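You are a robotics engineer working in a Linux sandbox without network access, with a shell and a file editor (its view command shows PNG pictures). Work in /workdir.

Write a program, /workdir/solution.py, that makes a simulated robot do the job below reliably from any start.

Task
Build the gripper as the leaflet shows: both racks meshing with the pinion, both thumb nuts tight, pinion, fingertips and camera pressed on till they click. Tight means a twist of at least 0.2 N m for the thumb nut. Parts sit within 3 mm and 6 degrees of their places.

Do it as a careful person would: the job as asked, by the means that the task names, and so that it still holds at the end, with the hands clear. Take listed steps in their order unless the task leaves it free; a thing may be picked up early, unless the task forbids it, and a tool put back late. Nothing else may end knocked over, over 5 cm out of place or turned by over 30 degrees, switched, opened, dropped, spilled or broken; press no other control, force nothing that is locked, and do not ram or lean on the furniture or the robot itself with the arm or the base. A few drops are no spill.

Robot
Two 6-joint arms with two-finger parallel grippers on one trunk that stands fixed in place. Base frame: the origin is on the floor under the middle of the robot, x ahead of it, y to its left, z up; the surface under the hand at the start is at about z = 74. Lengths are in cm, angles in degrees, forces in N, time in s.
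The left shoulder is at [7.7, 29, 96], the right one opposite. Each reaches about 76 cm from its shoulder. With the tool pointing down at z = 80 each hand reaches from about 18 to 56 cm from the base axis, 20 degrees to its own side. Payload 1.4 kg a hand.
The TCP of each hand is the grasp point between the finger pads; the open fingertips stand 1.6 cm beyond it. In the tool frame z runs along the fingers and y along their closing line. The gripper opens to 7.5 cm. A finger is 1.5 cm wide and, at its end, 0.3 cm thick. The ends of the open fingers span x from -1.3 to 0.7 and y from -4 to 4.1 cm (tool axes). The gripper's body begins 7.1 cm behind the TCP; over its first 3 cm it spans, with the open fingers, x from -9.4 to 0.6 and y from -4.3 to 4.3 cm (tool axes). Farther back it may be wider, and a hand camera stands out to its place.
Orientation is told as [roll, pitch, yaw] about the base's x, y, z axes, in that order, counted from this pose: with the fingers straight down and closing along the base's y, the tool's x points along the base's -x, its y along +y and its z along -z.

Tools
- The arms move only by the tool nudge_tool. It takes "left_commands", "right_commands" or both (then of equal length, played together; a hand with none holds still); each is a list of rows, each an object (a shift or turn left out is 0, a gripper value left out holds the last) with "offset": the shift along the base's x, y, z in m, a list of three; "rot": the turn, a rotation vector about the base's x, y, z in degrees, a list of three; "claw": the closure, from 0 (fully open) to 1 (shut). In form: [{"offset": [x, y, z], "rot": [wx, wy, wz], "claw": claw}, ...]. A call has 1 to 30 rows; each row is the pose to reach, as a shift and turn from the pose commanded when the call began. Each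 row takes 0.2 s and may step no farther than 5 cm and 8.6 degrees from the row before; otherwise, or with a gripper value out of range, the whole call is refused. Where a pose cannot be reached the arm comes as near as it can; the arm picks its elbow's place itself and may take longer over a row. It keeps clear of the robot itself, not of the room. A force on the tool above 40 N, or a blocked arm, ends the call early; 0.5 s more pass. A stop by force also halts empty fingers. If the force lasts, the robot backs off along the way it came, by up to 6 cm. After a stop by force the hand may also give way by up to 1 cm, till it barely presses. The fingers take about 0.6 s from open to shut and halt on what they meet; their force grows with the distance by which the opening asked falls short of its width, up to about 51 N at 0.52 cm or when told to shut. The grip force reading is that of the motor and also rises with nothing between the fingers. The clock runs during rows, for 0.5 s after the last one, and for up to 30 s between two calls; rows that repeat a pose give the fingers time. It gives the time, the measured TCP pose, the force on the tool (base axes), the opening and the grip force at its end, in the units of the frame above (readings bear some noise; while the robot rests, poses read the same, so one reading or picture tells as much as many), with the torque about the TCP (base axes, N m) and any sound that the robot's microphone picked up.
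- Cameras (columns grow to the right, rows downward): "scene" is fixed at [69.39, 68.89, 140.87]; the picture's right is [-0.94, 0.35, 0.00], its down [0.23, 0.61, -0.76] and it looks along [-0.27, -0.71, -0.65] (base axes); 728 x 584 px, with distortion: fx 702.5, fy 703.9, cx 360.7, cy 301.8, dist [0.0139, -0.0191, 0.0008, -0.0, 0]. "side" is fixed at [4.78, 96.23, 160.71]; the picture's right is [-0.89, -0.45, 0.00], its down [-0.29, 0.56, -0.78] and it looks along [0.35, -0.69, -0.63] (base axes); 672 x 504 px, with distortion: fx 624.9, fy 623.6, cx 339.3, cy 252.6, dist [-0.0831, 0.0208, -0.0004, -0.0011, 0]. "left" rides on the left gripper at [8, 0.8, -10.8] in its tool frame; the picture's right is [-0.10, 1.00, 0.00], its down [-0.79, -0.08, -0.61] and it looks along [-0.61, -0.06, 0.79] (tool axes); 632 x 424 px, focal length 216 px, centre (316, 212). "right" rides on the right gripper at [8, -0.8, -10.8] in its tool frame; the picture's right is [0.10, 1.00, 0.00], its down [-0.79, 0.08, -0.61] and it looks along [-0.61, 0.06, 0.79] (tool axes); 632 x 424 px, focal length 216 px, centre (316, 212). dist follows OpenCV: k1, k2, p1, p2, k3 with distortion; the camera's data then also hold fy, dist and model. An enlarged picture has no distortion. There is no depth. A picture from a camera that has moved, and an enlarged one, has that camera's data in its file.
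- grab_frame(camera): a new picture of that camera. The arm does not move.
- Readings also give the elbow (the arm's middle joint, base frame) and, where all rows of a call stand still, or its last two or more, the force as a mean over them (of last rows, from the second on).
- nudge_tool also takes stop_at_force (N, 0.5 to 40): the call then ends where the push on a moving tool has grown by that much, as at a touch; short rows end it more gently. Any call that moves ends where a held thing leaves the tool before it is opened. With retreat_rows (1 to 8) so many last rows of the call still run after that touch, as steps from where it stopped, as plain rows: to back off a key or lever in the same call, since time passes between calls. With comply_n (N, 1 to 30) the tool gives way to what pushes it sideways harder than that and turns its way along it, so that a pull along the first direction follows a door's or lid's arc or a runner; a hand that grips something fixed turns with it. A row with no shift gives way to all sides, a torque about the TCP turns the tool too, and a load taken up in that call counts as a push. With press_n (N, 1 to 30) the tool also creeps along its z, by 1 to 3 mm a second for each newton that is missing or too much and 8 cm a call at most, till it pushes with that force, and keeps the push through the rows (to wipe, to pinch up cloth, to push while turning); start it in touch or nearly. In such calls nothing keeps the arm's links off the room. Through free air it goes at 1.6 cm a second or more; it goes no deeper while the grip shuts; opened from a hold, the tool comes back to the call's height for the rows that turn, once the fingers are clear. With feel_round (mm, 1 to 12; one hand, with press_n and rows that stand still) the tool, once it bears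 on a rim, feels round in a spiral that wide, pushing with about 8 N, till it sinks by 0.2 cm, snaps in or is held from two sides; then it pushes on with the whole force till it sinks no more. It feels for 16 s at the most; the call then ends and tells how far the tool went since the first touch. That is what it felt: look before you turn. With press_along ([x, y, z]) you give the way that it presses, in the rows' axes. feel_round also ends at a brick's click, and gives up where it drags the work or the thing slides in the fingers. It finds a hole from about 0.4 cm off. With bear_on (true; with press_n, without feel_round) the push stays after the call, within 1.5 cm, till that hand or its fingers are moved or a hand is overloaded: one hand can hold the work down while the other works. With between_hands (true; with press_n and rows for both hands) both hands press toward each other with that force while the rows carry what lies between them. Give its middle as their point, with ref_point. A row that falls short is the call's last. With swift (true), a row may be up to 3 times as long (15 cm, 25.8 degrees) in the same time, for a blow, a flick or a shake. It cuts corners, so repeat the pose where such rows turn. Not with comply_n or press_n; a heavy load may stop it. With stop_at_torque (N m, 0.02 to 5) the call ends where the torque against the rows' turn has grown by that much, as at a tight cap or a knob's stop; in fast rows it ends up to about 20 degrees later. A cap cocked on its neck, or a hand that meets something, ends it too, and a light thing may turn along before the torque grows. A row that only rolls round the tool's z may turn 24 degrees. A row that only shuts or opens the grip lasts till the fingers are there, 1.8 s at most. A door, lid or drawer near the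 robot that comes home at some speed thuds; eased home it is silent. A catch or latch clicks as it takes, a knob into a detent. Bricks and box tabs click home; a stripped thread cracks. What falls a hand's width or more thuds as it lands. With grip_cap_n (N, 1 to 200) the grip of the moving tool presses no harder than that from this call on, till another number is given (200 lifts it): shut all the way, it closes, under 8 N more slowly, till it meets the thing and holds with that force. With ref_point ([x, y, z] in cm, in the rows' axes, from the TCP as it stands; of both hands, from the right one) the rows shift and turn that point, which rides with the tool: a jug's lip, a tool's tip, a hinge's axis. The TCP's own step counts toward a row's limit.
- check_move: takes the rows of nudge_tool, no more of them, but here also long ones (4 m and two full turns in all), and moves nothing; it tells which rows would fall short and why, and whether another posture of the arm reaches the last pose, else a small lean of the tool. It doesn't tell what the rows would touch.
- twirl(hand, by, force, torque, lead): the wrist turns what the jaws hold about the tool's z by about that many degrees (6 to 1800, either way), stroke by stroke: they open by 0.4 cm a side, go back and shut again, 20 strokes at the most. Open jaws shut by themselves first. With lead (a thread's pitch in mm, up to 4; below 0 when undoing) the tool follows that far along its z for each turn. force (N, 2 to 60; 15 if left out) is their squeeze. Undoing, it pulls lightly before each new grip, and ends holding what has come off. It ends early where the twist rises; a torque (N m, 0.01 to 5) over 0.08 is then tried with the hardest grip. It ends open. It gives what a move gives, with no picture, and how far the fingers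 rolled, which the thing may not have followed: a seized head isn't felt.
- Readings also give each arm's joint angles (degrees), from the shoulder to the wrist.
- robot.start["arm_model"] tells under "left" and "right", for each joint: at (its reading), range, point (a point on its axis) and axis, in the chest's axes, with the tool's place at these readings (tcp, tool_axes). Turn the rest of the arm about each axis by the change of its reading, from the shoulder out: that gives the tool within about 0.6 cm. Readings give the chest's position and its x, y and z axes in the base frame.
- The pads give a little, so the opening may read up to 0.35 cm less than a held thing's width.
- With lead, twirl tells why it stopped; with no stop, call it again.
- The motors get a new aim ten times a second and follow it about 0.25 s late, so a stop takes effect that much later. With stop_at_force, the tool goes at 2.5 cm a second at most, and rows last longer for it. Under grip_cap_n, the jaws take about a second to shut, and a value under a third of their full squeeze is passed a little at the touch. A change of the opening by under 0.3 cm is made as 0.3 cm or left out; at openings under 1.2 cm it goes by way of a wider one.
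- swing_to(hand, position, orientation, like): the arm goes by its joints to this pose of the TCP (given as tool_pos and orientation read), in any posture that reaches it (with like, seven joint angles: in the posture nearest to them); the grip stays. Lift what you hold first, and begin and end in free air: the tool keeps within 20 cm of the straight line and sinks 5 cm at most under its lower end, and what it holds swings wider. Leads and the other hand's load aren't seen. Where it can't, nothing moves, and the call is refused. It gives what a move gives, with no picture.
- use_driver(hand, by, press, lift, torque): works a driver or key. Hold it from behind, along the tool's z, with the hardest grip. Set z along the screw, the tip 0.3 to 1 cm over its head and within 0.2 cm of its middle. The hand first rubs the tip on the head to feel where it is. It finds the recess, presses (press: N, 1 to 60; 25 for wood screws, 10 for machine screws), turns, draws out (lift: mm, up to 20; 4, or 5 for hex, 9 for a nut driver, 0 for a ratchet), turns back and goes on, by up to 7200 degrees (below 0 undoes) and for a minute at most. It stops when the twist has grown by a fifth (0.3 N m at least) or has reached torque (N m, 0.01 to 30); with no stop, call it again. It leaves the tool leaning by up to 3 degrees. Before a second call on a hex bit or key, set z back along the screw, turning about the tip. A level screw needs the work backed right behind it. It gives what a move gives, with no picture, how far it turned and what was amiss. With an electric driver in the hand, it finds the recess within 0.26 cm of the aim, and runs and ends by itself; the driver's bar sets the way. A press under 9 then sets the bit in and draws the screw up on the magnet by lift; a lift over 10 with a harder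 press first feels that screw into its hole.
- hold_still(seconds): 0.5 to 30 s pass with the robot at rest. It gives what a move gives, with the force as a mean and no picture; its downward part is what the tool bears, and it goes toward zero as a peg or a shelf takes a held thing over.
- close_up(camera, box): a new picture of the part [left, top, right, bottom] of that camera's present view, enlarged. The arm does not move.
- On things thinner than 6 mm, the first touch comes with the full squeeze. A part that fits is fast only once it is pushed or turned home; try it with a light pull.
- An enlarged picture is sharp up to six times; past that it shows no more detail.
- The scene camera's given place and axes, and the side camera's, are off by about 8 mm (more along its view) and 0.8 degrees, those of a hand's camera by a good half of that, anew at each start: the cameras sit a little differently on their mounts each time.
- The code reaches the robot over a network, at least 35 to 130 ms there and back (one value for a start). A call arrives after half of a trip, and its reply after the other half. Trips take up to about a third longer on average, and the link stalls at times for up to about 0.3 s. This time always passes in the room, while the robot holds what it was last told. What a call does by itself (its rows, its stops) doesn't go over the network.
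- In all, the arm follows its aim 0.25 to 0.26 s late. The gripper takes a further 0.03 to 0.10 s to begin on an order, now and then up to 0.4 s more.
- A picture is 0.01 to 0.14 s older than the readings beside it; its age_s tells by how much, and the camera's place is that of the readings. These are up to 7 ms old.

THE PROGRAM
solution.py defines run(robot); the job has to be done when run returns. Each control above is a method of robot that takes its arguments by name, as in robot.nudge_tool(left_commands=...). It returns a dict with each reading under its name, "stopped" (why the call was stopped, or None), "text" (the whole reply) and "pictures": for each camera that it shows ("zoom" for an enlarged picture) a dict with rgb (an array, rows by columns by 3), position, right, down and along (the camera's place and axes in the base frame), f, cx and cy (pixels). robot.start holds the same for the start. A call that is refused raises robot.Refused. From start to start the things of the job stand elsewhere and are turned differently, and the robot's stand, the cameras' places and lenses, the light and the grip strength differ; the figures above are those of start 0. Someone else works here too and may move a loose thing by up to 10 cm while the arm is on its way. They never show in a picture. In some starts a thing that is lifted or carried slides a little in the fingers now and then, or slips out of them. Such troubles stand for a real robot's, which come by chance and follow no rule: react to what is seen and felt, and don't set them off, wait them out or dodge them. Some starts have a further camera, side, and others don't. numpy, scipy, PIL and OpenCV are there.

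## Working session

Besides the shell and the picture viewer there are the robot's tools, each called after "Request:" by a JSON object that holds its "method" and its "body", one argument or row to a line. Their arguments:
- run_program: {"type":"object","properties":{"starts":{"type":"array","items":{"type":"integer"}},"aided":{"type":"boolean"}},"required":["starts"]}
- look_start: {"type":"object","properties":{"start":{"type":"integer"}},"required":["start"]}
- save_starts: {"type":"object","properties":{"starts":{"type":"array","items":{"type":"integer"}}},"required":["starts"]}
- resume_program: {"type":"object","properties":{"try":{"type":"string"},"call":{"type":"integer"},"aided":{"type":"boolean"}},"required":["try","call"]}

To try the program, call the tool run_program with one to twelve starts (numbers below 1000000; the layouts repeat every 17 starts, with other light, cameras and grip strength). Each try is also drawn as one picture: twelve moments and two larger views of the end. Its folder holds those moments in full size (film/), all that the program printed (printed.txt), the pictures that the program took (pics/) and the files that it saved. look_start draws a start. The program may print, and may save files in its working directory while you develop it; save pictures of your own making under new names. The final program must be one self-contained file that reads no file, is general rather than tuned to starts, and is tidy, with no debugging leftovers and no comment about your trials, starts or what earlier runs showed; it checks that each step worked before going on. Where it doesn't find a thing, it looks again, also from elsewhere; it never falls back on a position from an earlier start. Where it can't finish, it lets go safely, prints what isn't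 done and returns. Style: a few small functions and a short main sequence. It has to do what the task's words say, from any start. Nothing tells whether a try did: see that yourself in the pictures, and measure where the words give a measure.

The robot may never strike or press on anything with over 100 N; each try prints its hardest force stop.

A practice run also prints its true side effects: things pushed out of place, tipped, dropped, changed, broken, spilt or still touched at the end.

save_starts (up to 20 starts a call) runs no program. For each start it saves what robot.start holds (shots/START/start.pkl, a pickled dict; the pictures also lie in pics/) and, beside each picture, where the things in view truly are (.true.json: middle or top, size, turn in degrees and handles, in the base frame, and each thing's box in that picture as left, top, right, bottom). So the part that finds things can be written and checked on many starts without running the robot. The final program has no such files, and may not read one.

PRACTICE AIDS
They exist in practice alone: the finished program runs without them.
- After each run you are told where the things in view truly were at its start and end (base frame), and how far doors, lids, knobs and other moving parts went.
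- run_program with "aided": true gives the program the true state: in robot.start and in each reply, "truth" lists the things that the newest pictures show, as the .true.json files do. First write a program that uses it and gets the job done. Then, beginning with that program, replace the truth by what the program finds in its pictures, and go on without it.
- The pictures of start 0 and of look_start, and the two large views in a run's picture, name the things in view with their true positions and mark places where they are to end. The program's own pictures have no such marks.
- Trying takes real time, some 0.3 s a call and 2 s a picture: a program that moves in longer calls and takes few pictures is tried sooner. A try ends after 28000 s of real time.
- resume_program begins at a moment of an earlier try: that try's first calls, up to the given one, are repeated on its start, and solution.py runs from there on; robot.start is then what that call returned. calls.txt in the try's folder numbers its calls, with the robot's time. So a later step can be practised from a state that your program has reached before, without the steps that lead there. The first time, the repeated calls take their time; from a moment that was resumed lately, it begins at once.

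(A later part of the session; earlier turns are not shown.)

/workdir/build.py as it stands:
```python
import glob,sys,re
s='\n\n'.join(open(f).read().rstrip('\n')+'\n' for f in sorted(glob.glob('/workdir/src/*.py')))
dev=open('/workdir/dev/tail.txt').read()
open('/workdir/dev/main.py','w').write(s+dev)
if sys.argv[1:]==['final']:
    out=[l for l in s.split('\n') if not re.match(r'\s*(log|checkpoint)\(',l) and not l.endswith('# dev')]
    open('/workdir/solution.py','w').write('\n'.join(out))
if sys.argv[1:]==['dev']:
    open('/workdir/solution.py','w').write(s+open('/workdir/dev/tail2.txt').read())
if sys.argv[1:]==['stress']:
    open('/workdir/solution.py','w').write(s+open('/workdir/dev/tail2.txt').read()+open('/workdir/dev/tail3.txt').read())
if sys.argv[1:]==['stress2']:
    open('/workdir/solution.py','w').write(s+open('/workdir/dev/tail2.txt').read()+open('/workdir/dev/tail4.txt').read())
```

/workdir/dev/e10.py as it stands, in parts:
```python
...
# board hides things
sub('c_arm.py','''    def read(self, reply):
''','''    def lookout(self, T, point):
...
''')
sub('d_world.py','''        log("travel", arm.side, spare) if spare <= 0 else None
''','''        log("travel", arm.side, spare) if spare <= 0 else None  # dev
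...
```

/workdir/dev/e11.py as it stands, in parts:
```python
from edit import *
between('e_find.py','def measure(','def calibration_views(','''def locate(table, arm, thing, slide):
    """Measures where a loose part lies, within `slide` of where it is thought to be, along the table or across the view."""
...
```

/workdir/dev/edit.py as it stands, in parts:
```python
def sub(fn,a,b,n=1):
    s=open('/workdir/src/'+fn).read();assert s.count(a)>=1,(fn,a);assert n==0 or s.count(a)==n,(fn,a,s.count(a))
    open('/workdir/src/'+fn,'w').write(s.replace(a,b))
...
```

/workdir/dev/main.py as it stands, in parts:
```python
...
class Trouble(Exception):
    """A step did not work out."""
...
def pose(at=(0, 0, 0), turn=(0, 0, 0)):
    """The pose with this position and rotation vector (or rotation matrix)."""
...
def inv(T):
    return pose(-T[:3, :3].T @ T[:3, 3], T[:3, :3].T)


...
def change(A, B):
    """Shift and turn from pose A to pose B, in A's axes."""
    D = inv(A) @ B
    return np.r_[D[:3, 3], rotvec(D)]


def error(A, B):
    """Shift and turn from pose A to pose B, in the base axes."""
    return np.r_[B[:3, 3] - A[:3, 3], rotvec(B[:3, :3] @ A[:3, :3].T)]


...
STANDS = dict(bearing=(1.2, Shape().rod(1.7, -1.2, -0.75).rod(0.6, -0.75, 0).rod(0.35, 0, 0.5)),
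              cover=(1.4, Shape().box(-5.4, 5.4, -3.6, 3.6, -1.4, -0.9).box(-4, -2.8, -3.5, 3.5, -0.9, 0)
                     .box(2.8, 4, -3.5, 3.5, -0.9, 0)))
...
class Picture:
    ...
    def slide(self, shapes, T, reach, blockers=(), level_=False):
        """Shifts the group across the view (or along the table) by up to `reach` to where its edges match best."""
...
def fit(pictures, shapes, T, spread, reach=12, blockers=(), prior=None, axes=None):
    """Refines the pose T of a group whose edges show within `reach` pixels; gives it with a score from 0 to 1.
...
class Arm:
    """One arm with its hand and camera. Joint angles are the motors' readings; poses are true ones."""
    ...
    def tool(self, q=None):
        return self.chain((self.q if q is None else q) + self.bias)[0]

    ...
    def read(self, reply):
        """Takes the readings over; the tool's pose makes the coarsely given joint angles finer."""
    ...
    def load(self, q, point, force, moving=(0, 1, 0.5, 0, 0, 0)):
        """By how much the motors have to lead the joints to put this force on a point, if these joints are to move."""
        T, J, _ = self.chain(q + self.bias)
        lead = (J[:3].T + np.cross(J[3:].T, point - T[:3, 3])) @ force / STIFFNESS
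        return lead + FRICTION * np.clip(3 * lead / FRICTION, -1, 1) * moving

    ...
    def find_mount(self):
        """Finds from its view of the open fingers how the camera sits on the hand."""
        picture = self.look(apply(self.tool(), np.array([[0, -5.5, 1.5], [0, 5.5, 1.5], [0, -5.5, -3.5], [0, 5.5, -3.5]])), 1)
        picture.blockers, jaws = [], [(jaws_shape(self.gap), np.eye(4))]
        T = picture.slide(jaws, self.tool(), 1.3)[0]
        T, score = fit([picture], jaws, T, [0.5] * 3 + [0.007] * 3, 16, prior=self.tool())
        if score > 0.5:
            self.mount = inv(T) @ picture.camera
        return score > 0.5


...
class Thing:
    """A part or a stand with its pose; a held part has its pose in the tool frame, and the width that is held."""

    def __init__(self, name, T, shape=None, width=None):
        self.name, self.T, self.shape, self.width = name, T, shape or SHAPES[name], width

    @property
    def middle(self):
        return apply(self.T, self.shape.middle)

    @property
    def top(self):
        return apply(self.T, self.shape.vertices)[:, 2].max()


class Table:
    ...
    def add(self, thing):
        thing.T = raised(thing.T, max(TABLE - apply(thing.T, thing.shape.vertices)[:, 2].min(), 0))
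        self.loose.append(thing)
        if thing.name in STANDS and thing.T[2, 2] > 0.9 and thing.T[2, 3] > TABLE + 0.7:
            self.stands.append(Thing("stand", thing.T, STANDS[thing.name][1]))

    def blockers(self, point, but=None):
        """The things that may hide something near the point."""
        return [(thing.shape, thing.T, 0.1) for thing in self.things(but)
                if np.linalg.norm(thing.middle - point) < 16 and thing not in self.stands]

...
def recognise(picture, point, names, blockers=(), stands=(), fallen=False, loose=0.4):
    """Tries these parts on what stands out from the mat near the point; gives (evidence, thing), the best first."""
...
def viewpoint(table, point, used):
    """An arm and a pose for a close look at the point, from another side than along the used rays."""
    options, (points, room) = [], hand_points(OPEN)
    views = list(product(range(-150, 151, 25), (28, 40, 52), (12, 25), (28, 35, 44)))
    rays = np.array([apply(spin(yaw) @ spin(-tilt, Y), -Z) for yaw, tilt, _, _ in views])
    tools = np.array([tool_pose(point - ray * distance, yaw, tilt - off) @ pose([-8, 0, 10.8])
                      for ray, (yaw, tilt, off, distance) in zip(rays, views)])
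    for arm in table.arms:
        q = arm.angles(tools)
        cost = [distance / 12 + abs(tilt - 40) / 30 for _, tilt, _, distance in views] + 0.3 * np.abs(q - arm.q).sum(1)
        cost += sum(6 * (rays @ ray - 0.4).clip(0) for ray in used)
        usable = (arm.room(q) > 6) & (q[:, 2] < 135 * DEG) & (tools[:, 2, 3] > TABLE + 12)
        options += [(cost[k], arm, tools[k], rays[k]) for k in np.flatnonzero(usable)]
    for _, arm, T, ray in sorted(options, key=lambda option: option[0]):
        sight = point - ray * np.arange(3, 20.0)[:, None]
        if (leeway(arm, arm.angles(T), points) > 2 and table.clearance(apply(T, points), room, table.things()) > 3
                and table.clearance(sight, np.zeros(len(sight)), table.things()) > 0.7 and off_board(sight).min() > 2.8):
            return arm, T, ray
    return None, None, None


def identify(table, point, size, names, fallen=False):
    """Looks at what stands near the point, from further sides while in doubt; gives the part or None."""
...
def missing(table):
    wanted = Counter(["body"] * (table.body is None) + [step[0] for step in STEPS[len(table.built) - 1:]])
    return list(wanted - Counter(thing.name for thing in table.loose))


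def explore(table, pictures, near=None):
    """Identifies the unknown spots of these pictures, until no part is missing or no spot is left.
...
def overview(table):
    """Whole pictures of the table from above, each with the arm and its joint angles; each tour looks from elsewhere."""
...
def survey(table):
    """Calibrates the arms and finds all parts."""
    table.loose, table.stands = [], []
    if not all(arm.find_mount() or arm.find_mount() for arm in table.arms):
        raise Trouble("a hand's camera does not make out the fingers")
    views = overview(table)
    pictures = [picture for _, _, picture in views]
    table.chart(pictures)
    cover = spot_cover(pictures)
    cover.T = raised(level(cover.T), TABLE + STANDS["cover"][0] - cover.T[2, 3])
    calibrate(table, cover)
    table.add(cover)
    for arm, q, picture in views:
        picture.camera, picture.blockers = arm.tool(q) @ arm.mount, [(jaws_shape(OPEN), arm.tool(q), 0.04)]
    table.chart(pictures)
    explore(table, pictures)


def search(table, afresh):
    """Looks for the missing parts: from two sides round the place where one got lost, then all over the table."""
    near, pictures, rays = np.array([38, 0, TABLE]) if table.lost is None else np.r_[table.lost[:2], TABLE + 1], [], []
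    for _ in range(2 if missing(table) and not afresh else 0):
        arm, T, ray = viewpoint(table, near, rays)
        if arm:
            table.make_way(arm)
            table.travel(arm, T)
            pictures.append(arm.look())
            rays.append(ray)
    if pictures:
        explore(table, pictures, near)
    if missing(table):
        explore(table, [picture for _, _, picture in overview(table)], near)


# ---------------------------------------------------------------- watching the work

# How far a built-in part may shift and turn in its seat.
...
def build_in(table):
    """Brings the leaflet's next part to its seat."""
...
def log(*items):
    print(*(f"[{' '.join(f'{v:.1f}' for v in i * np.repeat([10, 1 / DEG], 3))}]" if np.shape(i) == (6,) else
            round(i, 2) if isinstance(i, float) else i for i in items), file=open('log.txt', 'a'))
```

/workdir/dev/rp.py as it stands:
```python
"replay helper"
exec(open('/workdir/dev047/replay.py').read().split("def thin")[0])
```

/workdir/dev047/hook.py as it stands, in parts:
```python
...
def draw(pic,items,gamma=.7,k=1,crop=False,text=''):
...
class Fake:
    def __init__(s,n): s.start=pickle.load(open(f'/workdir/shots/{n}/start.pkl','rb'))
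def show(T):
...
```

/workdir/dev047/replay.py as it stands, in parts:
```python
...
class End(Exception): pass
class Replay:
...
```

```bash
cd /workdir/dev && cat > t_mount.py <<'E'
exec(open('rp.py').read())
from main import *
from plot import grid
ims=[]
for run in sys.argv[1:]:
    R=Replay(run);R.n=0;R.start=pickle.load(open(R.dir+'/start.pkl','rb'))
    arms=[Arm(R,h) for h in('left','right')]
    for a in arms:
        m0=a.mount.copy();FITS.clear();ok=a.find_mount()
        p,sh,T,score,_=FITS[-1]
        print(run,a.side,ok,'%.2f'%score,err(change(m0,a.mount)),'tool',err(change(a.tool(),T)))
        if len(sys.argv)<4: ims.append(draw(p,[(sh[0][0],T)],text=run+a.side,k=1.3))
if ims: cv2.imwrite('m.png',np.hstack(ims) if len(ims)==2 else np.vstack([np.hstack(ims[:2]),np.hstack(ims[2:])]))
E
python3 t_mount.py $(cd ../runs; ls -d 04[789]_start*); python3 t_mount.py 049_start117
```

```text
047_start100 left True 0.79 [0.4 0.8 1.6 mm|-0.1 -0.3 0.2] tool [1.7 0.6 -0.7 mm|-0.1 0.0 -0.4]
047_start100 right True 0.77 [2.9 -1.7 0.8 mm|0.4 0.1 -0.1] tool [-2.0 -3.0 -2.2 mm|-0.0 -0.4 0.2]
047_start101 left True 0.77 [3.3 1.5 -2.8 mm|0.7 -0.0 0.5] tool [-1.6 -3.4 2.1 mm|0.4 -0.7 -0.4]
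047_start101 right True 0.82 [0.2 -0.2 -10.7 mm|0.4 0.4 0.3] tool [-7.6 -0.4 7.7 mm|0.5 -0.5 -0.0]
047_start90 left True 0.77 [3.7 1.8 5.9 mm|0.2 -0.1 -0.2] tool [5.0 -3.0 -3.8 mm|-0.2 -0.2 0.1]
047_start90 right True 0.73 [-0.2 -1.0 7.2 mm|-0.0 0.3 0.1] tool [3.6 -0.8 -6.3 mm|0.3 0.0 0.1]
047_start91 left True 0.78 [-2.1 1.3 -3.5 mm|0.1 -0.0 0.1] tool [-1.6 2.0 3.4 mm|0.1 -0.1 -0.1]
047_start91 right True 0.83 [1.7 2.8 -9.2 mm|0.1 0.3 -0.1] tool [-3.9 -2.0 8.8 mm|0.2 -0.1 0.2]
047_start92 left True 0.81 [1.5 -3.4 -5.5 mm|-0.2 -0.4 0.3] tool [-5.6 -1.1 2.6 mm|-0.1 0.2 -0.5]
047_start92 right True 0.81 [-2.3 -2.6 -4.2 mm|0.4 0.2 -0.4] tool [-5.3 2.2 1.1 mm|-0.1 -0.4 0.5]
047_start93 left True 0.82 [1.2 0.5 -0.8 mm|0.4 -0.3 0.3] tool [-0.8 -0.7 0.3 mm|0.0 -0.4 -0.4]
047_start93 right True 0.78 [-2.9 3.8 5.8 mm|-0.0 0.2 -0.1] tool [6.8 1.8 -2.2 mm|0.1 0.0 0.2]
047_start94 left True 0.72 [4.2 -1.4 8.7 mm|0.4 0.0 0.7] tool [3.9 -3.8 -8.3 mm|0.4 -0.4 -0.5]
047_start94 right True 0.79 [-0.1 1.5 -5.1 mm|0.3 0.1 -0.1] tool [-2.5 0.0 4.6 mm|0.0 -0.3 0.1]
047_start95 left True 0.78 [-1.2 1.2 3.5 mm|0.1 -0.1 0.0] tool [2.8 1.6 -2.1 mm|-0.0 -0.1 -0.1]
047_start95 right True 0.81 [-0.6 6.0 1.5 mm|0.1 -0.1 -0.3] tool [5.6 0.3 2.4 mm|-0.3 -0.0 0.2]
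047_start96 left True 0.79 [1.9 0.1 -1.8 mm|0.5 -0.3 -0.1] tool [-1.9 -1.4 0.8 mm|-0.2 -0.5 -0.1]
047_start96 right True 0.74 [-1.9 -0.5 4.5 mm|0.4 0.4 0.5] tool [1.7 0.9 -4.4 mm|0.5 -0.5 -0.1]
047_start97 left True 0.72 [2.8 1.2 -4.6 mm|0.4 -0.1 0.1] tool [-2.4 -2.8 3.8 mm|0.0 -0.4 -0.2]
047_start97 right True 0.79 [0.9 -3.6 -1.2 mm|-0.3 0.2 0.2] tool [-3.2 -1.0 -0.8 mm|0.3 0.3 -0.0]
047_start98 left True 0.80 [0.7 -1.0 -11.4 mm|0.5 -0.2 0.1] tool [-8.7 -1.1 7.7 mm|-0.0 -0.5 -0.2]
047_start98 right True 0.81 [2.8 -1.0 1.1 mm|0.3 0.2 0.1] tool [-0.9 -3.2 -1.9 mm|0.2 -0.3 0.1]
047_start99 left True 0.80 [-0.3 2.2 -4.0 mm|0.1 -0.3 -0.0] tool [-0.9 1.0 4.5 mm|-0.3 -0.1 -0.2]
047_start99 right True 0.76 [0.9 -2.4 8.7 mm|0.2 0.3 -0.2] tool [2.9 -1.7 -8.6 mm|0.1 -0.2 0.3]
048_start102 left True 0.74 [0.3 -1.9 8.9 mm|-0.0 -0.2 0.1] tool [3.9 0.5 -8.2 mm|-0.1 -0.0 -0.2]
048_start102 right True 0.76 [-3.0 -0.2 1.3 mm|0.4 0.2 0.3] tool [0.1 2.6 -1.7 mm|0.2 -0.4 -0.1]
048_start103 left True 0.79 [-3.5 2.9 0.5 mm|0.5 -0.1 0.2] tool [1.4 3.8 0.7 mm|0.1 -0.5 -0.2]
048_start103 right True 0.69 [-6.3 1.0 -0.1 mm|0.3 0.1 0.1] tool [0.8 6.0 0.3 mm|0.1 -0.3 0.0]
048_start104 left True 0.80 [0.5 5.0 -9.8 mm|0.3 -0.2 0.0] tool [-2.6 -0.4 10.4 mm|-0.1 -0.3 -0.1]
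048_start104 right True 0.76 [-3.9 2.1 2.7 mm|-0.1 0.0 -0.1] tool [3.9 3.5 -0.6 mm|-0.0 0.1 0.1]
048_start105 left True 0.75 [-1.0 1.8 -0.1 mm|0.2 -0.0 0.2] tool [0.9 1.1 0.9 mm|0.1 -0.2 -0.2]
048_start105 right True 0.82 [-3.6 1.3 -1.7 mm|0.7 0.2 0.1] tool [-1.0 3.2 1.2 mm|0.1 -0.7 0.1]
048_start106 left True 0.76 [0.8 -0.2 -4.2 mm|0.2 -0.1 0.3] tool [-3.0 -0.8 2.9 mm|0.1 -0.2 -0.3]
048_start106 right True 0.83 [4.2 2.7 -3.8 mm|0.4 0.1 -0.0] tool [-1.3 -4.4 4.2 mm|0.0 -0.4 0.1]
048_start107 left True 0.85 [-0.5 -3.7 -16.7 mm|0.1 -0.1 0.1] tool [-13.3 -0.6 10.8 mm|0.0 -0.1 -0.1]
048_start107 right True 0.79 [-2.3 -0.1 -0.1 mm|0.2 0.1 -0.1] tool [-0.3 2.3 -0.2 mm|-0.0 -0.2 0.1]
048_start108 left True 0.77 [-0.3 5.5 1.7 mm|0.1 -0.1 0.1] tool [5.1 1.1 1.9 mm|-0.0 -0.1 -0.2]
048_start108 right True 0.82 [1.3 -2.0 1.8 mm|0.5 0.4 0.2] tool [-1.6 -2.1 -3.4 mm|0.4 -0.5 0.1]
048_start109 left True 0.75 [0.7 1.4 3.6 mm|0.3 -0.2 0.3] tool [2.7 -0.1 -2.4 mm|0.0 -0.3 -0.3]
048_start109 right True 0.76 [-3.1 -0.9 -1.2 mm|0.0 0.2 -0.1] tool [-1.2 2.8 0.4 mm|0.1 -0.0 0.2]
048_start110 left True 0.79 [4.8 -1.6 5.1 mm|0.4 0.0 0.5] tool [1.5 -4.7 -5.6 mm|0.4 -0.4 -0.4]
048_start110 right True 0.84 [0.5 -0.3 -8.5 mm|0.4 0.0 -0.2] tool [-6.3 0.1 5.9 mm|-0.2 -0.4 0.2]
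048_start111 left True 0.82 [-0.1 -0.9 -8.8 mm|0.2 -0.4 -0.4] tool [-6.5 0.4 6.2 mm|-0.5 -0.2 0.1]
048_start111 right True 0.80 [2.9 1.8 1.6 mm|0.5 0.2 0.4] tool [1.2 -3.6 -0.8 mm|0.4 -0.5 -0.1]
048_start112 left True 0.78 [0.6 -0.6 4.8 mm|0.0 -0.2 0.4] tool [2.4 0.0 -4.2 mm|0.1 -0.0 -0.4]
048_start112 right True 0.76 [-2.6 0.3 6.1 mm|0.1 0.0 -0.2] tool [4.0 2.2 -4.8 mm|-0.1 -0.1 0.2]
048_start113 left True 0.80 [5.1 4.4 -0.4 mm|0.3 0.1 0.3] tool [3.1 -5.1 2.6 mm|0.3 -0.3 -0.2]
048_start113 right True 0.76 [-0.6 -1.0 -0.8 mm|0.2 0.4 0.5] tool [-1.8 -0.3 -0.3 mm|0.6 -0.3 -0.1]
049_start106 left True 0.76 [0.8 -0.2 -4.2 mm|0.2 -0.1 0.3] tool [-3.0 -0.8 2.9 mm|0.1 -0.2 -0.3]
049_start106 right True 0.83 [4.2 2.7 -3.8 mm|0.4 0.1 -0.0] tool [-1.3 -4.4 4.2 mm|0.0 -0.4 0.1]
049_start114 left True 0.77 [1.8 2.0 -1.9 mm|0.6 -0.3 0.2] tool [-0.5 -1.0 1.9 mm|-0.1 -0.6 -0.3]
049_start114 right True 0.74 [-1.6 0.0 -8.8 mm|0.6 0.1 0.0] tool [-6.4 2.0 6.0 mm|0.0 -0.6 0.0]
049_start115 left True 0.79 [-0.1 3.2 -0.6 mm|0.6 -0.1 0.5] tool [1.0 0.3 1.6 mm|0.3 -0.6 -0.5]
049_start115 right True 0.80 [-0.6 3.1 2.3 mm|0.5 -0.1 -0.6] tool [3.1 0.6 -0.6 mm|-0.5 -0.4 0.4]
049_start116 left True 0.76 [4.6 4.3 -2.3 mm|0.6 0.0 0.4] tool [1.2 -4.6 3.6 mm|0.3 -0.6 -0.3]
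049_start116 right True 0.81 [1.1 -5.3 0.2 mm|0.2 0.2 -0.1] tool [-4.5 -1.1 -3.7 mm|0.1 -0.2 0.2]
049_start117 left False 0.49 [0.0 0.0 0.0 mm|0.0 0.0 0.0] tool [4.5 2.1 -3.1 mm|-0.1 0.0 0.2]
049_start117 right False 0.19 [0.0 0.0 0.0 mm|0.0 0.0 0.0] tool [6.3 4.9 1.2 mm|0.1 -0.1 -0.1]
049_start118 left True 0.80 [5.0 3.8 -7.6 mm|0.4 -0.2 0.1] tool [-2.0 -4.8 7.8 mm|-0.1 -0.4 -0.2]
049_start118 right True 0.79 [-1.3 0.6 2.4 mm|-0.1 0.2 -0.1] tool [2.1 0.6 -1.4 mm|0.1 0.1 0.2]
049_start119 left True 0.73 [4.8 -1.7 8.0 mm|0.2 -0.2 0.3] tool [3.6 -4.1 -7.7 mm|0.1 -0.2 -0.3]
049_start119 right True 0.77 [-4.3 -5.5 -0.3 mm|0.1 0.4 0.2] tool [-4.4 3.8 -3.3 mm|0.5 -0.1 0.1]
049_start120 left True 0.75 [-0.9 -0.6 -3.7 mm|0.0 -0.4 -0.3] tool [-3.0 1.6 2.5 mm|-0.5 -0.1 -0.0]
049_start120 right True 0.72 [-3.7 -3.4 -5.0 mm|0.3 0.2 -0.1] tool [-6.0 3.7 1.4 mm|0.1 -0.3 0.2]
049_start121 left True 0.71 [1.8 2.3 7.6 mm|0.4 -0.2 -0.2] tool [5.8 -0.6 -5.1 mm|-0.3 -0.4 0.0]
049_start121 right True 0.81 [1.5 -1.1 -11.0 mm|0.3 0.4 0.2] tool [-8.5 -1.7 7.5 mm|0.4 -0.4 0.1]
049_start122 left True 0.75 [0.8 4.5 1.4 mm|0.1 -0.3 -0.4] tool [4.1 0.5 1.4 mm|-0.5 -0.2 0.1]
049_start122 right True 0.77 [1.2 -0.1 1.7 mm|0.6 0.4 0.4] tool [-0.4 -2.1 -2.2 mm|0.5 -0.7 -0.0]
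049_start124 left True 0.76 [-3.0 -1.9 1.0 mm|0.4 0.1 0.5] tool [-1.9 2.7 -2.5 mm|0.4 -0.4 -0.4]
049_start124 right True 0.84 [2.7 -5.4 -9.7 mm|0.4 0.2 0.2] tool [-11.2 -2.1 3.7 mm|0.2 -0.5 0.0]
049_start125 left True 0.75 [-1.1 3.4 4.0 mm|0.6 -0.1 0.1] tool [3.8 1.6 -1.9 mm|0.1 -0.6 -0.1]
049_start125 right True 0.83 [1.7 0.1 -0.9 mm|0.3 0.1 -0.1] tool [-1.3 -1.8 0.3 mm|-0.0 -0.3 0.1]
049_start117 left False 0.49 [0.0 0.0 0.0 mm|0.0 0.0 0.0] tool [4.5 2.1 -3.1 mm|-0.1 0.0 0.2]
049_start117 right False 0.19 [0.0 0.0 0.0 mm|0.0 0.0 0.0] tool [6.3 4.9 1.2 mm|0.1 -0.1 -0.1]
```

View /workdir/dev/m.png

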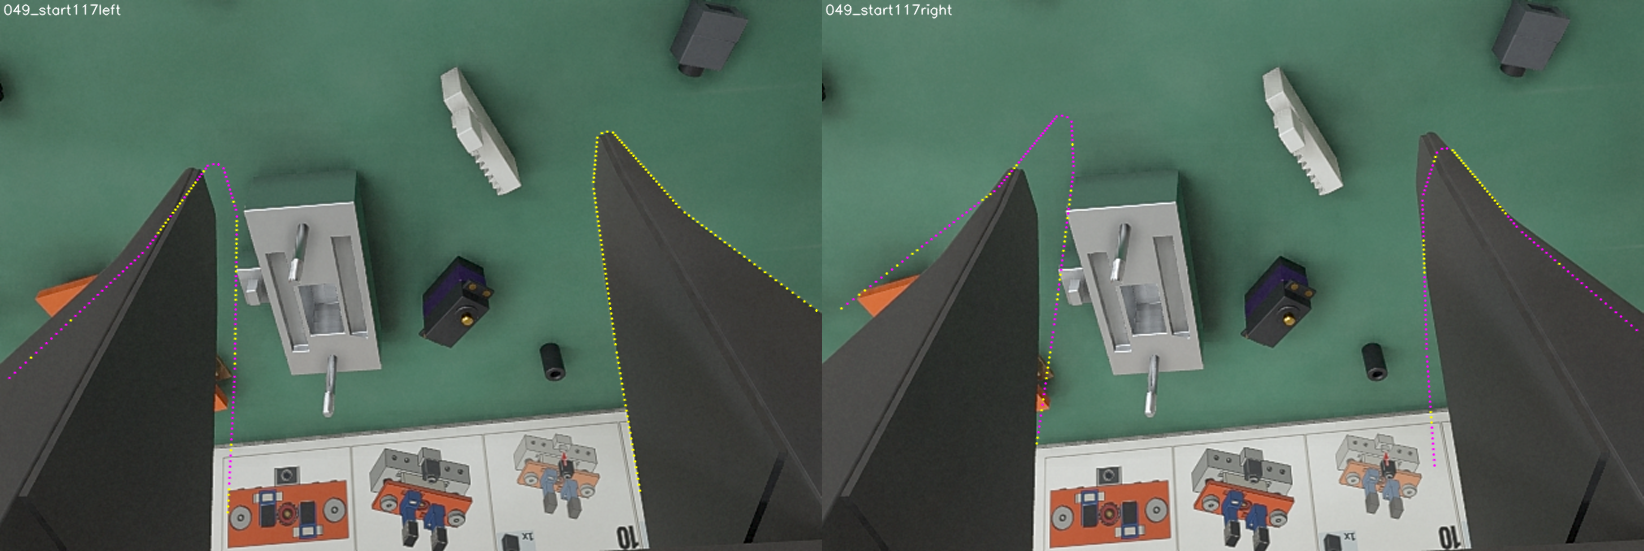

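```bash
cd /workdir/dev && python3 - <<'E'
from edit import sub
sub('c_arm.py','''        T = picture.slide(jaws, self.tool(), 1.3)[0]
        T, score = fit([picture], jaws, T, [0.5] * 3 + [0.007] * 3, 16, prior=self.tool())
        if score > 0.5:
            self.mount = inv(T) @ picture.camera
        return score > 0.5
''','''        starts = [picture.slide(jaws, pose(depth * picture.camera[:3, 2]) @ self.tool(), 1.3)[0] for depth in np.linspace(-2, 2, 9)]
        T, score = max((fit([picture], jaws, start, [0.5] * 3 + [0.007] * 3, 16, prior=self.tool()) for start in starts),
                       key=lambda found: found[1])
        log("mount", self.side, score, error(self.tool(), T))
        if score < 0.6:
            raise Trouble(f"the {self.side} hand's camera does not make out the fingers")
        self.mount = inv(T) @ picture.camera
''')
sub('e_find.py','''    if not all(arm.find_mount() or arm.find_mount() for arm in table.arms):
        raise Trouble("a hand's camera does not make out the fingers")
''','''    for arm in table.arms:
        arm.find_mount()
''')
E
cd .. && python3 build.py && cd dev && cat > t_mount.py <<'E'
exec(open('rp.py').read())
from main import *
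from plot import grid
ims=[];L=[];M.log=lambda *a:L.append(a)
for run in sys.argv[1:]:
    R=Replay(run);R.start=pickle.load(open(R.dir+'/start.pkl','rb'));o=[]
    arms=[Arm(R,h) for h in('left','right')];R.n=0
    for a in arms:
        if run=='049_start117' and a.side=='right': R.n=2
        m0=a.mount.copy();FITS.clear();t0=time.time()
        try: a.find_mount()
        except Trouble: o.append('FAIL')
        p,sh,T,score,_=FITS[-1]
        o.append('%.2f %s %.1fs'%(score,err(change(m0,a.mount)),time.time()-t0))
        if len(sys.argv)<3: ims.append(draw(p,[(sh[0][0],T)],text=run+a.side,k=1.3))
    print(run,*o)
if ims: cv2.imwrite('m.png',np.hstack(ims))
E
python3 t_mount.py $(cd ../runs; ls -d 04[6789]_start*); python3 t_mount.py 049_start117
```

```text
046_start78 0.77 [0.6 2.8 0.9 mm|0.1 -0.3 -0.0] 0.1s 0.77 [1.6 1.8 0.6 mm|0.3 0.0 -0.0] 0.1s
046_start79 0.82 [-3.4 2.8 1.1 mm|0.8 -0.2 -0.1] 0.1s 0.78 [-1.0 -4.2 -4.9 mm|0.2 0.4 0.4] 0.1s
046_start80 0.76 [-1.4 -1.1 2.1 mm|0.3 -0.2 -0.1] 0.2s 0.78 [1.8 -0.1 -7.5 mm|0.3 0.1 -0.2] 0.1s
046_start81 0.78 [-0.9 2.0 0.9 mm|0.0 -0.1 -0.3] 0.1s 0.76 [-0.1 -0.7 -1.1 mm|0.0 0.1 -0.4] 0.2s
046_start82 0.70 [8.8 -0.4 6.9 mm|0.1 0.2 0.4] 0.2s 0.78 [0.9 0.8 -12.8 mm|0.3 0.2 -0.2] 0.1s
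046_start83 0.78 [2.1 0.1 -0.6 mm|0.3 -0.4 -0.3] 0.2s 0.77 [0.8 -5.6 -9.5 mm|0.2 0.3 -0.0] 0.2s
046_start84 0.82 [-2.1 1.4 -8.3 mm|0.6 -0.3 -0.0] 0.2s 0.82 [3.4 0.3 -5.5 mm|-0.1 0.3 -0.1] 0.2s
046_start85 0.80 [-1.5 -0.4 -8.4 mm|0.5 -0.1 -0.1] 0.2s 0.80 [0.7 -1.1 -0.2 mm|0.3 0.4 0.4] 0.2s
046_start86 0.76 [0.7 0.0 2.8 mm|0.2 -0.2 0.1] 0.1s 0.77 [-4.0 -1.7 1.2 mm|0.3 0.2 0.2] 0.1s
046_start87 0.82 [-5.3 -0.9 -6.3 mm|0.4 -0.4 -0.2] 0.2s 0.80 [-3.8 0.8 -5.9 mm|0.3 0.2 0.0] 0.2s
046_start88 0.74 [0.9 -5.8 -3.0 mm|0.6 -0.2 0.3] 0.2s 0.74 [-2.7 -0.2 7.6 mm|0.1 0.3 0.1] 0.2s
046_start89 0.71 [6.0 1.8 -0.2 mm|0.4 -0.1 0.1] 0.2s 0.78 [-1.1 2.8 3.3 mm|0.1 0.4 0.3] 0.2s
047_start100 0.79 [0.4 0.8 1.6 mm|-0.1 -0.3 0.2] 0.2s 0.77 [2.9 -1.7 0.8 mm|0.4 0.1 -0.1] 0.2s
047_start101 0.77 [3.3 1.5 -2.8 mm|0.7 -0.0 0.5] 0.2s 0.82 [0.2 -0.2 -10.7 mm|0.4 0.4 0.3] 0.2s
047_start90 0.77 [3.7 1.8 5.9 mm|0.2 -0.1 -0.2] 0.2s 0.73 [-0.2 -1.0 7.2 mm|-0.0 0.3 0.1] 0.2s
047_start91 0.78 [-2.1 1.3 -3.5 mm|0.1 -0.0 0.1] 0.2s 0.83 [1.7 2.8 -9.2 mm|0.1 0.3 -0.1] 0.2s
047_start92 0.81 [1.5 -3.4 -5.5 mm|-0.2 -0.4 0.3] 0.2s 0.81 [-2.3 -2.6 -4.2 mm|0.4 0.2 -0.4] 0.2s
047_start93 0.82 [1.2 0.5 -0.8 mm|0.4 -0.3 0.3] 0.2s 0.78 [-2.9 3.8 5.8 mm|-0.0 0.2 -0.1] 0.2s
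047_start94 0.72 [4.2 -1.4 8.7 mm|0.4 0.0 0.7] 0.2s 0.79 [-0.1 1.5 -5.1 mm|0.3 0.1 -0.1] 0.2s
047_start95 0.78 [-1.2 1.2 3.5 mm|0.1 -0.1 0.0] 0.2s 0.81 [-0.6 6.0 1.5 mm|0.1 -0.1 -0.3] 0.2s
047_start96 0.79 [1.9 0.1 -1.8 mm|0.5 -0.3 -0.1] 0.2s 0.74 [-1.9 -0.5 4.5 mm|0.4 0.4 0.5] 0.2s
047_start97 0.72 [2.8 1.2 -4.6 mm|0.4 -0.1 0.1] 0.2s 0.79 [0.9 -3.6 -1.2 mm|-0.3 0.2 0.2] 0.2s
047_start98 0.80 [0.7 -1.0 -11.4 mm|0.5 -0.2 0.1] 0.2s 0.82 [2.8 -1.0 1.1 mm|0.3 0.2 0.1] 0.1s
047_start99 0.80 [-0.3 2.2 -4.0 mm|0.1 -0.3 -0.0] 0.2s 0.76 [0.9 -2.4 8.7 mm|0.2 0.3 -0.2] 0.2s
048_start102 0.74 [0.3 -1.9 8.9 mm|-0.0 -0.2 0.0] 0.2s 0.76 [-3.0 -0.2 1.3 mm|0.4 0.2 0.3] 0.2s
048_start103 0.79 [-3.5 2.9 0.5 mm|0.5 -0.1 0.2] 0.2s 0.69 [-6.3 1.0 -0.1 mm|0.3 0.1 0.1] 0.2s
048_start104 0.80 [0.5 5.0 -9.8 mm|0.3 -0.2 0.0] 0.2s 0.76 [-3.9 2.1 2.7 mm|-0.1 0.0 -0.1] 0.2s
048_start105 0.75 [-1.0 1.8 -0.1 mm|0.2 -0.0 0.2] 0.2s 0.82 [-3.6 1.3 -1.7 mm|0.7 0.2 0.1] 0.2s
048_start106 0.76 [0.8 -0.2 -4.2 mm|0.2 -0.1 0.3] 0.2s 0.83 [4.2 2.7 -3.8 mm|0.4 0.1 -0.0] 0.2s
048_start107 0.85 [-0.5 -3.7 -16.7 mm|0.1 -0.1 0.1] 0.2s 0.79 [-2.3 -0.1 -0.1 mm|0.2 0.1 -0.1] 0.2s
048_start108 0.77 [-0.3 5.5 1.7 mm|0.1 -0.1 0.1] 0.1s 0.82 [1.3 -2.0 1.8 mm|0.5 0.4 0.2] 0.2s
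048_start109 0.75 [0.7 1.4 3.6 mm|0.3 -0.2 0.3] 0.2s 0.76 [-3.1 -0.9 -1.2 mm|0.0 0.2 -0.1] 0.2s
048_start110 0.79 [4.8 -1.6 5.1 mm|0.4 0.0 0.5] 0.2s 0.84 [0.5 -0.3 -8.5 mm|0.4 0.0 -0.2] 0.2s
048_start111 0.82 [-0.1 -0.9 -8.8 mm|0.2 -0.4 -0.4] 0.1s 0.80 [2.9 1.8 1.6 mm|0.5 0.2 0.4] 0.2s
048_start112 0.78 [0.6 -0.6 4.8 mm|0.0 -0.2 0.4] 0.2s 0.76 [-2.6 0.3 6.1 mm|0.1 0.0 -0.2] 0.2s
048_start113 0.80 [5.1 4.4 -0.4 mm|0.3 0.1 0.3] 0.1s 0.76 [-0.6 -1.0 -0.8 mm|0.2 0.5 0.5] 0.2s
049_start106 0.76 [0.8 -0.2 -4.2 mm|0.2 -0.1 0.3] 0.2s 0.83 [4.2 2.7 -3.8 mm|0.4 0.1 -0.0] 0.1s
049_start114 0.77 [1.8 2.0 -1.9 mm|0.6 -0.3 0.2] 0.2s 0.74 [-1.6 0.0 -8.8 mm|0.6 0.1 0.0] 0.2s
049_start115 0.79 [-0.1 3.2 -0.6 mm|0.6 -0.1 0.5] 0.2s 0.80 [-0.6 3.1 2.3 mm|0.5 -0.1 -0.6] 0.2s
049_start116 0.76 [4.6 4.3 -2.3 mm|0.6 0.0 0.4] 0.2s 0.81 [1.1 -5.3 0.2 mm|0.2 0.2 -0.1] 0.2s
049_start117 0.74 [0.6 0.9 12.6 mm|0.2 -0.1 -0.0] 0.2s 0.77 [-1.3 -3.4 2.5 mm|0.5 0.1 -0.4] 0.2s
049_start118 0.80 [5.0 3.8 -7.6 mm|0.4 -0.2 0.1] 0.1s 0.79 [-1.3 0.6 2.4 mm|-0.1 0.2 -0.1] 0.1s
049_start119 0.73 [4.8 -1.7 8.0 mm|0.2 -0.2 0.3] 0.2s 0.77 [-4.3 -5.5 -0.3 mm|0.1 0.4 0.2] 0.2s
049_start120 0.75 [-0.9 -0.6 -3.7 mm|0.0 -0.4 -0.3] 0.2s 0.72 [-3.7 -3.4 -5.0 mm|0.3 0.2 -0.1] 0.2s
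049_start121 0.71 [1.8 2.3 7.6 mm|0.4 -0.2 -0.2] 0.2s 0.81 [1.5 -1.1 -11.0 mm|0.3 0.4 0.2] 0.2s
049_start122 0.75 [0.8 4.5 1.4 mm|0.1 -0.3 -0.4] 0.1s 0.77 [1.2 -0.1 1.7 mm|0.6 0.4 0.4] 0.2s
049_start124 0.76 [-3.0 -1.9 1.0 mm|0.4 0.1 0.5] 0.1s 0.84 [2.7 -5.4 -9.7 mm|0.4 0.2 0.2] 0.2s
049_start125 0.76 [-1.1 3.4 4.0 mm|0.6 -0.1 0.1] 0.2s 0.83 [1.7 0.1 -0.9 mm|0.3 0.1 -0.1] 0.1s
049_start117 0.74 [0.6 0.9 12.6 mm|0.2 -0.1 -0.0] 0.1s 0.77 [-1.3 -3.4 2.5 mm|0.5 0.1 -0.4] 0.1s
```

View /workdir/dev/m.png

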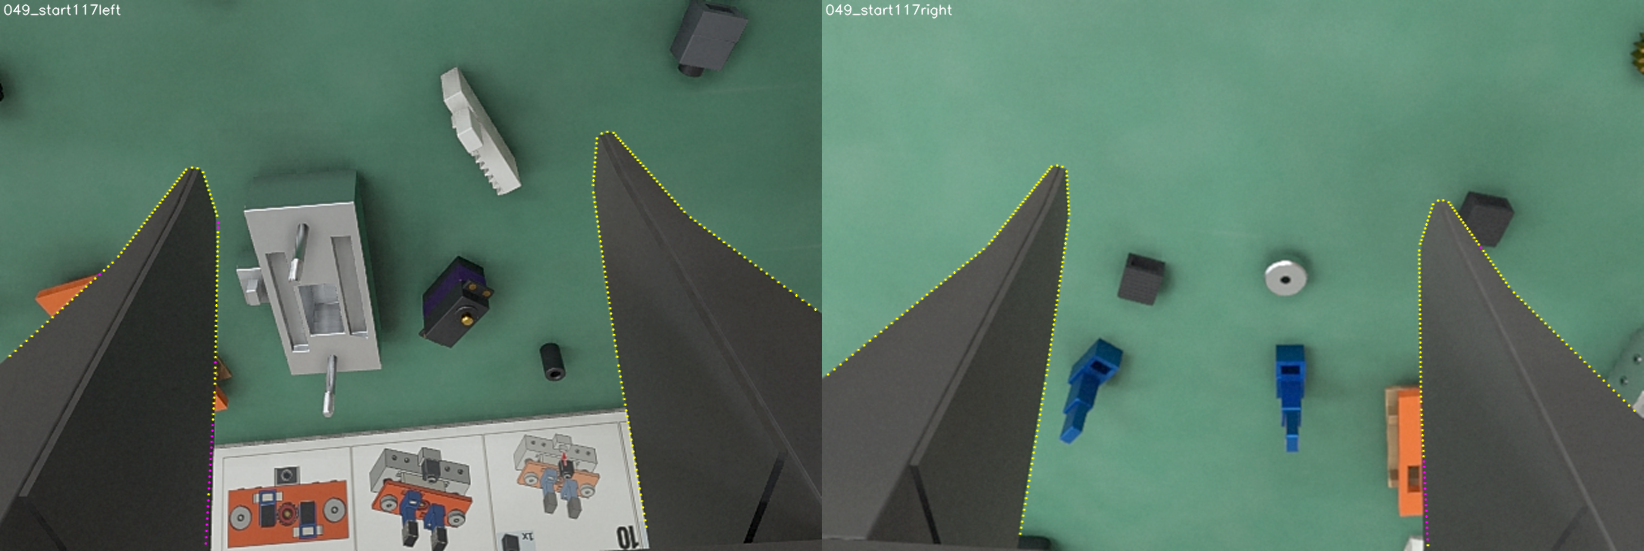

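```bash
cd /workdir/dev && python3 - <<'E'
from edit import sub
sub('d_world.py','''            self.stands.append(Thing("stand", thing.T, STANDS[thing.name][1]))
''','''            self.stands = [stand for stand in self.stands if stand.name != thing.name]
            self.stands.append(Thing(thing.name, thing.T, STANDS[thing.name][1]))
''')
sub('d_world.py','''    """A part or a stand with its pose; a held part has its pose in the tool frame, and the width that is held."""''',
'''    """A part or a part's stand with its pose; a held part has its pose in the tool frame, and the width that is held."""''')
sub('e_find.py','''    """Looks for the missing parts: from two sides round the place where one got lost, then all over the table."""''',
'''    """Looks for the missing parts: from two sides round where one got lost, all over the table, and on their stands."""''')
sub('e_find.py','''        explore(table, [picture for _, _, picture in overview(table)], near)
''','''        explore(table, [picture for _, _, picture in overview(table)], near)
    for stand in [stand for stand in table.stands if stand.name in missing(table)]:
        if thing := identify(table, stand.T[:3, 3], stand.shape.radius + 1, [stand.name], True):
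            table.add(thing)
''')
E
cd .. && python3 build.py && grep -n "stands" src/*.py | cut -c1-170; cd dev && cat > t_stand.py <<'E'
"recognise the bearing on / off its stand in recorded pictures"
exec(open('rp.py').read())
from main import *
import random
for run in sorted(glob.glob('/workdir/runs/04[89]_start*'))[:16]:
    run=run.split('/')[-1];R=Replay(run)
    f=glob.glob(R.dir+'/3begin*')
    if not f: continue
    R.n,tb,_=pickle.load(open(f[0],'rb'))
    for a in tb.arms: a.robot=R;a.reply={}
    st=[s for s in tb.stands if s.shape.radius<3][0];got=[]
    look=M.Arm.look
    def look2(arm,*a,**k):
        p=look(arm,*a,**k);got.append(p)
        if len(got)==1: raise End()
        return p
    M.Arm.look=look2
    try: M.build_in(tb)
    except End: pass
    except Trouble as e: print(e)
    M.Arm.look=look
    if got:
        r=recognise(got[0],st.T[:3,3],['bearing'],tb.blockers(st.T[:3,3]),tb.stands,True)
        print(run,[(round(e,1),(t.T[:3,3]-st.T[:3,3]).round(1)) for e,t in r[:2]])
E
python3 t_stand.py
```

```text
src/b_vis.py:158:        """The shrunken picture as 1 where something stands out from the mat, -1 on the mat, and 0 on the blockers."""
src/b_vis.py:164:        """Shifts the shapes along the table by up to `reach`, to where they cover best what stands out from it."""
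src/d_world.py:1:# ---------------------------------------------------------------- what stands on the table
src/d_world.py:44:        self.arms, self.loose, self.stands, self.tours = arms, [], [], 0
src/d_world.py:52:        return [thing for thing in self.loose + self.stands + built if thing is not but]
src/d_world.py:58:            self.stands = [stand for stand in self.stands if stand.name != thing.name]
src/d_world.py:59:            self.stands.append(Thing(thing.name, thing.T, STANDS[thing.name][1]))
src/d_world.py:64:                if np.linalg.norm(thing.middle - point) < 16 and thing not in self.stands]
src/d_world.py:97:        """Maps the mat; what stands beyond it, like the leaflet, is taken to rise steeply from its edge."""
src/e_find.py:142:def recognise(picture, point, names, blockers=(), stands=(), fallen=False, loose=0.4):
src/e_find.py:143:    """Tries these parts on what stands out from the mat near the point; gives (evidence, thing), the best first."""
src/e_find.py:144:    bare, whole = picture.standing([*blockers, *((stand.shape, stand.T) for stand in stands)]), picture.standing(blockers)
src/e_find.py:198:    """Looks at what stands near the point, from further sides while in doubt; gives the part or None."""
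src/e_find.py:208:        found = recognise(picture, point, names, table.blockers(point), table.stands, fallen)
src/e_find.py:285:    table.loose, table.stands = [], []
src/e_find.py:302:    """Looks for the missing parts: from two sides round where one got lost, all over the table, and on their stands."""
src/e_find.py:315:    for stand in [stand for stand in table.stands if stand.name in missing(table)]:
src/e_find.py:370:    """Measures where the assembly stands, near its last pose or one of the guesses; gives the picture."""
src/f_plan.py:69:    return [T for T in places if thing.shape.radius < 4.5 or stands_free(table, thing, T, 1.5)]
src/f_plan.py:105:def stands_free(table, thing, T, margin):
src/f_plan.py:244:        free = k == 0 or table.mat[table.cell(apply(poses[k], body.shape.vertices))].all() and stands_free(table, body, poses[k], 2.5)
src/g_job.py:48:    """Sets the held part on the table; gives it as it stands there."""
048_start102 [(7.2, array([-0.2, -0.3, -0.4]))]
048_start103 [(6.9, array([ 0.1, -0.3, -0. ]))]
048_start104 [(7.6, array([-0.3, -0.1, -0.8]))]
048_start105 [(7.2, array([-0.3, -0.2, -0.4]))]
048_start106 [(6.4, array([ 0.1, -0.3,  0. ]))]
048_start107 [(7.2, array([-0.1,  0.1, -0. ]))]
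048_start108 [(6.5, array([-0.1, -0.1,  0.2]))]
048_start109 [(6.9, array([-0. , -0.2,  0. ]))]
048_start110 [(7.3, array([ 0. , -0.1, -0.1]))]
048_start111 [(6.8, array([ 0.1, -0.3, -0.1]))]
048_start112 [(6.3, array([ 0.1, -0.2, -0.1]))]
048_start113 [(7.7, array([-0.1, -0.3, -0.5]))]
049_start106 [(6.3, array([ 0. , -0.3,  0. ]))]
049_start115 [(7.0, array([ 0.1,  0.1, -0.5]))]
049_start116 [(6.5, array([ 0.1, -0.1, -0.1]))]
```

```bash
cd /workdir && cp -r src src_050 && python3 build.py final && wc -l solution.py && python3 -c "
import ast,sys
s=open('solution.py').read()
t=ast.parse(s)
print('ok')
" && grep -n -E "log\(|checkpoint\(|# dev|open\(|pickle|truth|stress|start [0-9]|trial" solution.py | head -20; python3 -m pyflakes solution.py 2>&1 | head
```

```text
2003 solution.py
ok
417:        logs = np.log(cv2.GaussianBlur(self.smooth, (0, 0), 0.5 + self.f / 1000) + 4)
1366:    cost = np.where((helper.room(q) > 5) & (q[..., 2] < 140 * DEG), 2 * np.log(side_views()[1]) + 0.1 * np.abs(q - helper.q).sum(-1), np.inf)
1370:        cost[k] -= np.log(1 + (((lens.pixels(seen + ray) - uv) * normals).sum(1) ** 2).sum())
1371:        cost[k] -= 0.5 * np.log(5 + len(lens.edges(SHAPES[table.built[mate][0]], table.body @ table.built[mate][1], blockers, 2)[0]))
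1626:    trial = Table(table.arms)
1630:            trial.body = pose(2 * unit(way)) @ T
1631:            if thing.name == name and np.linalg.norm(way) < 28 and not can_take(trial, thing) and can_take(Table(table.arms), thing):
1633:        trial.body = T
1634:        trial.built.append((name, inv(T) @ trial.seat()))
python3.13: No module named pyflakes
```

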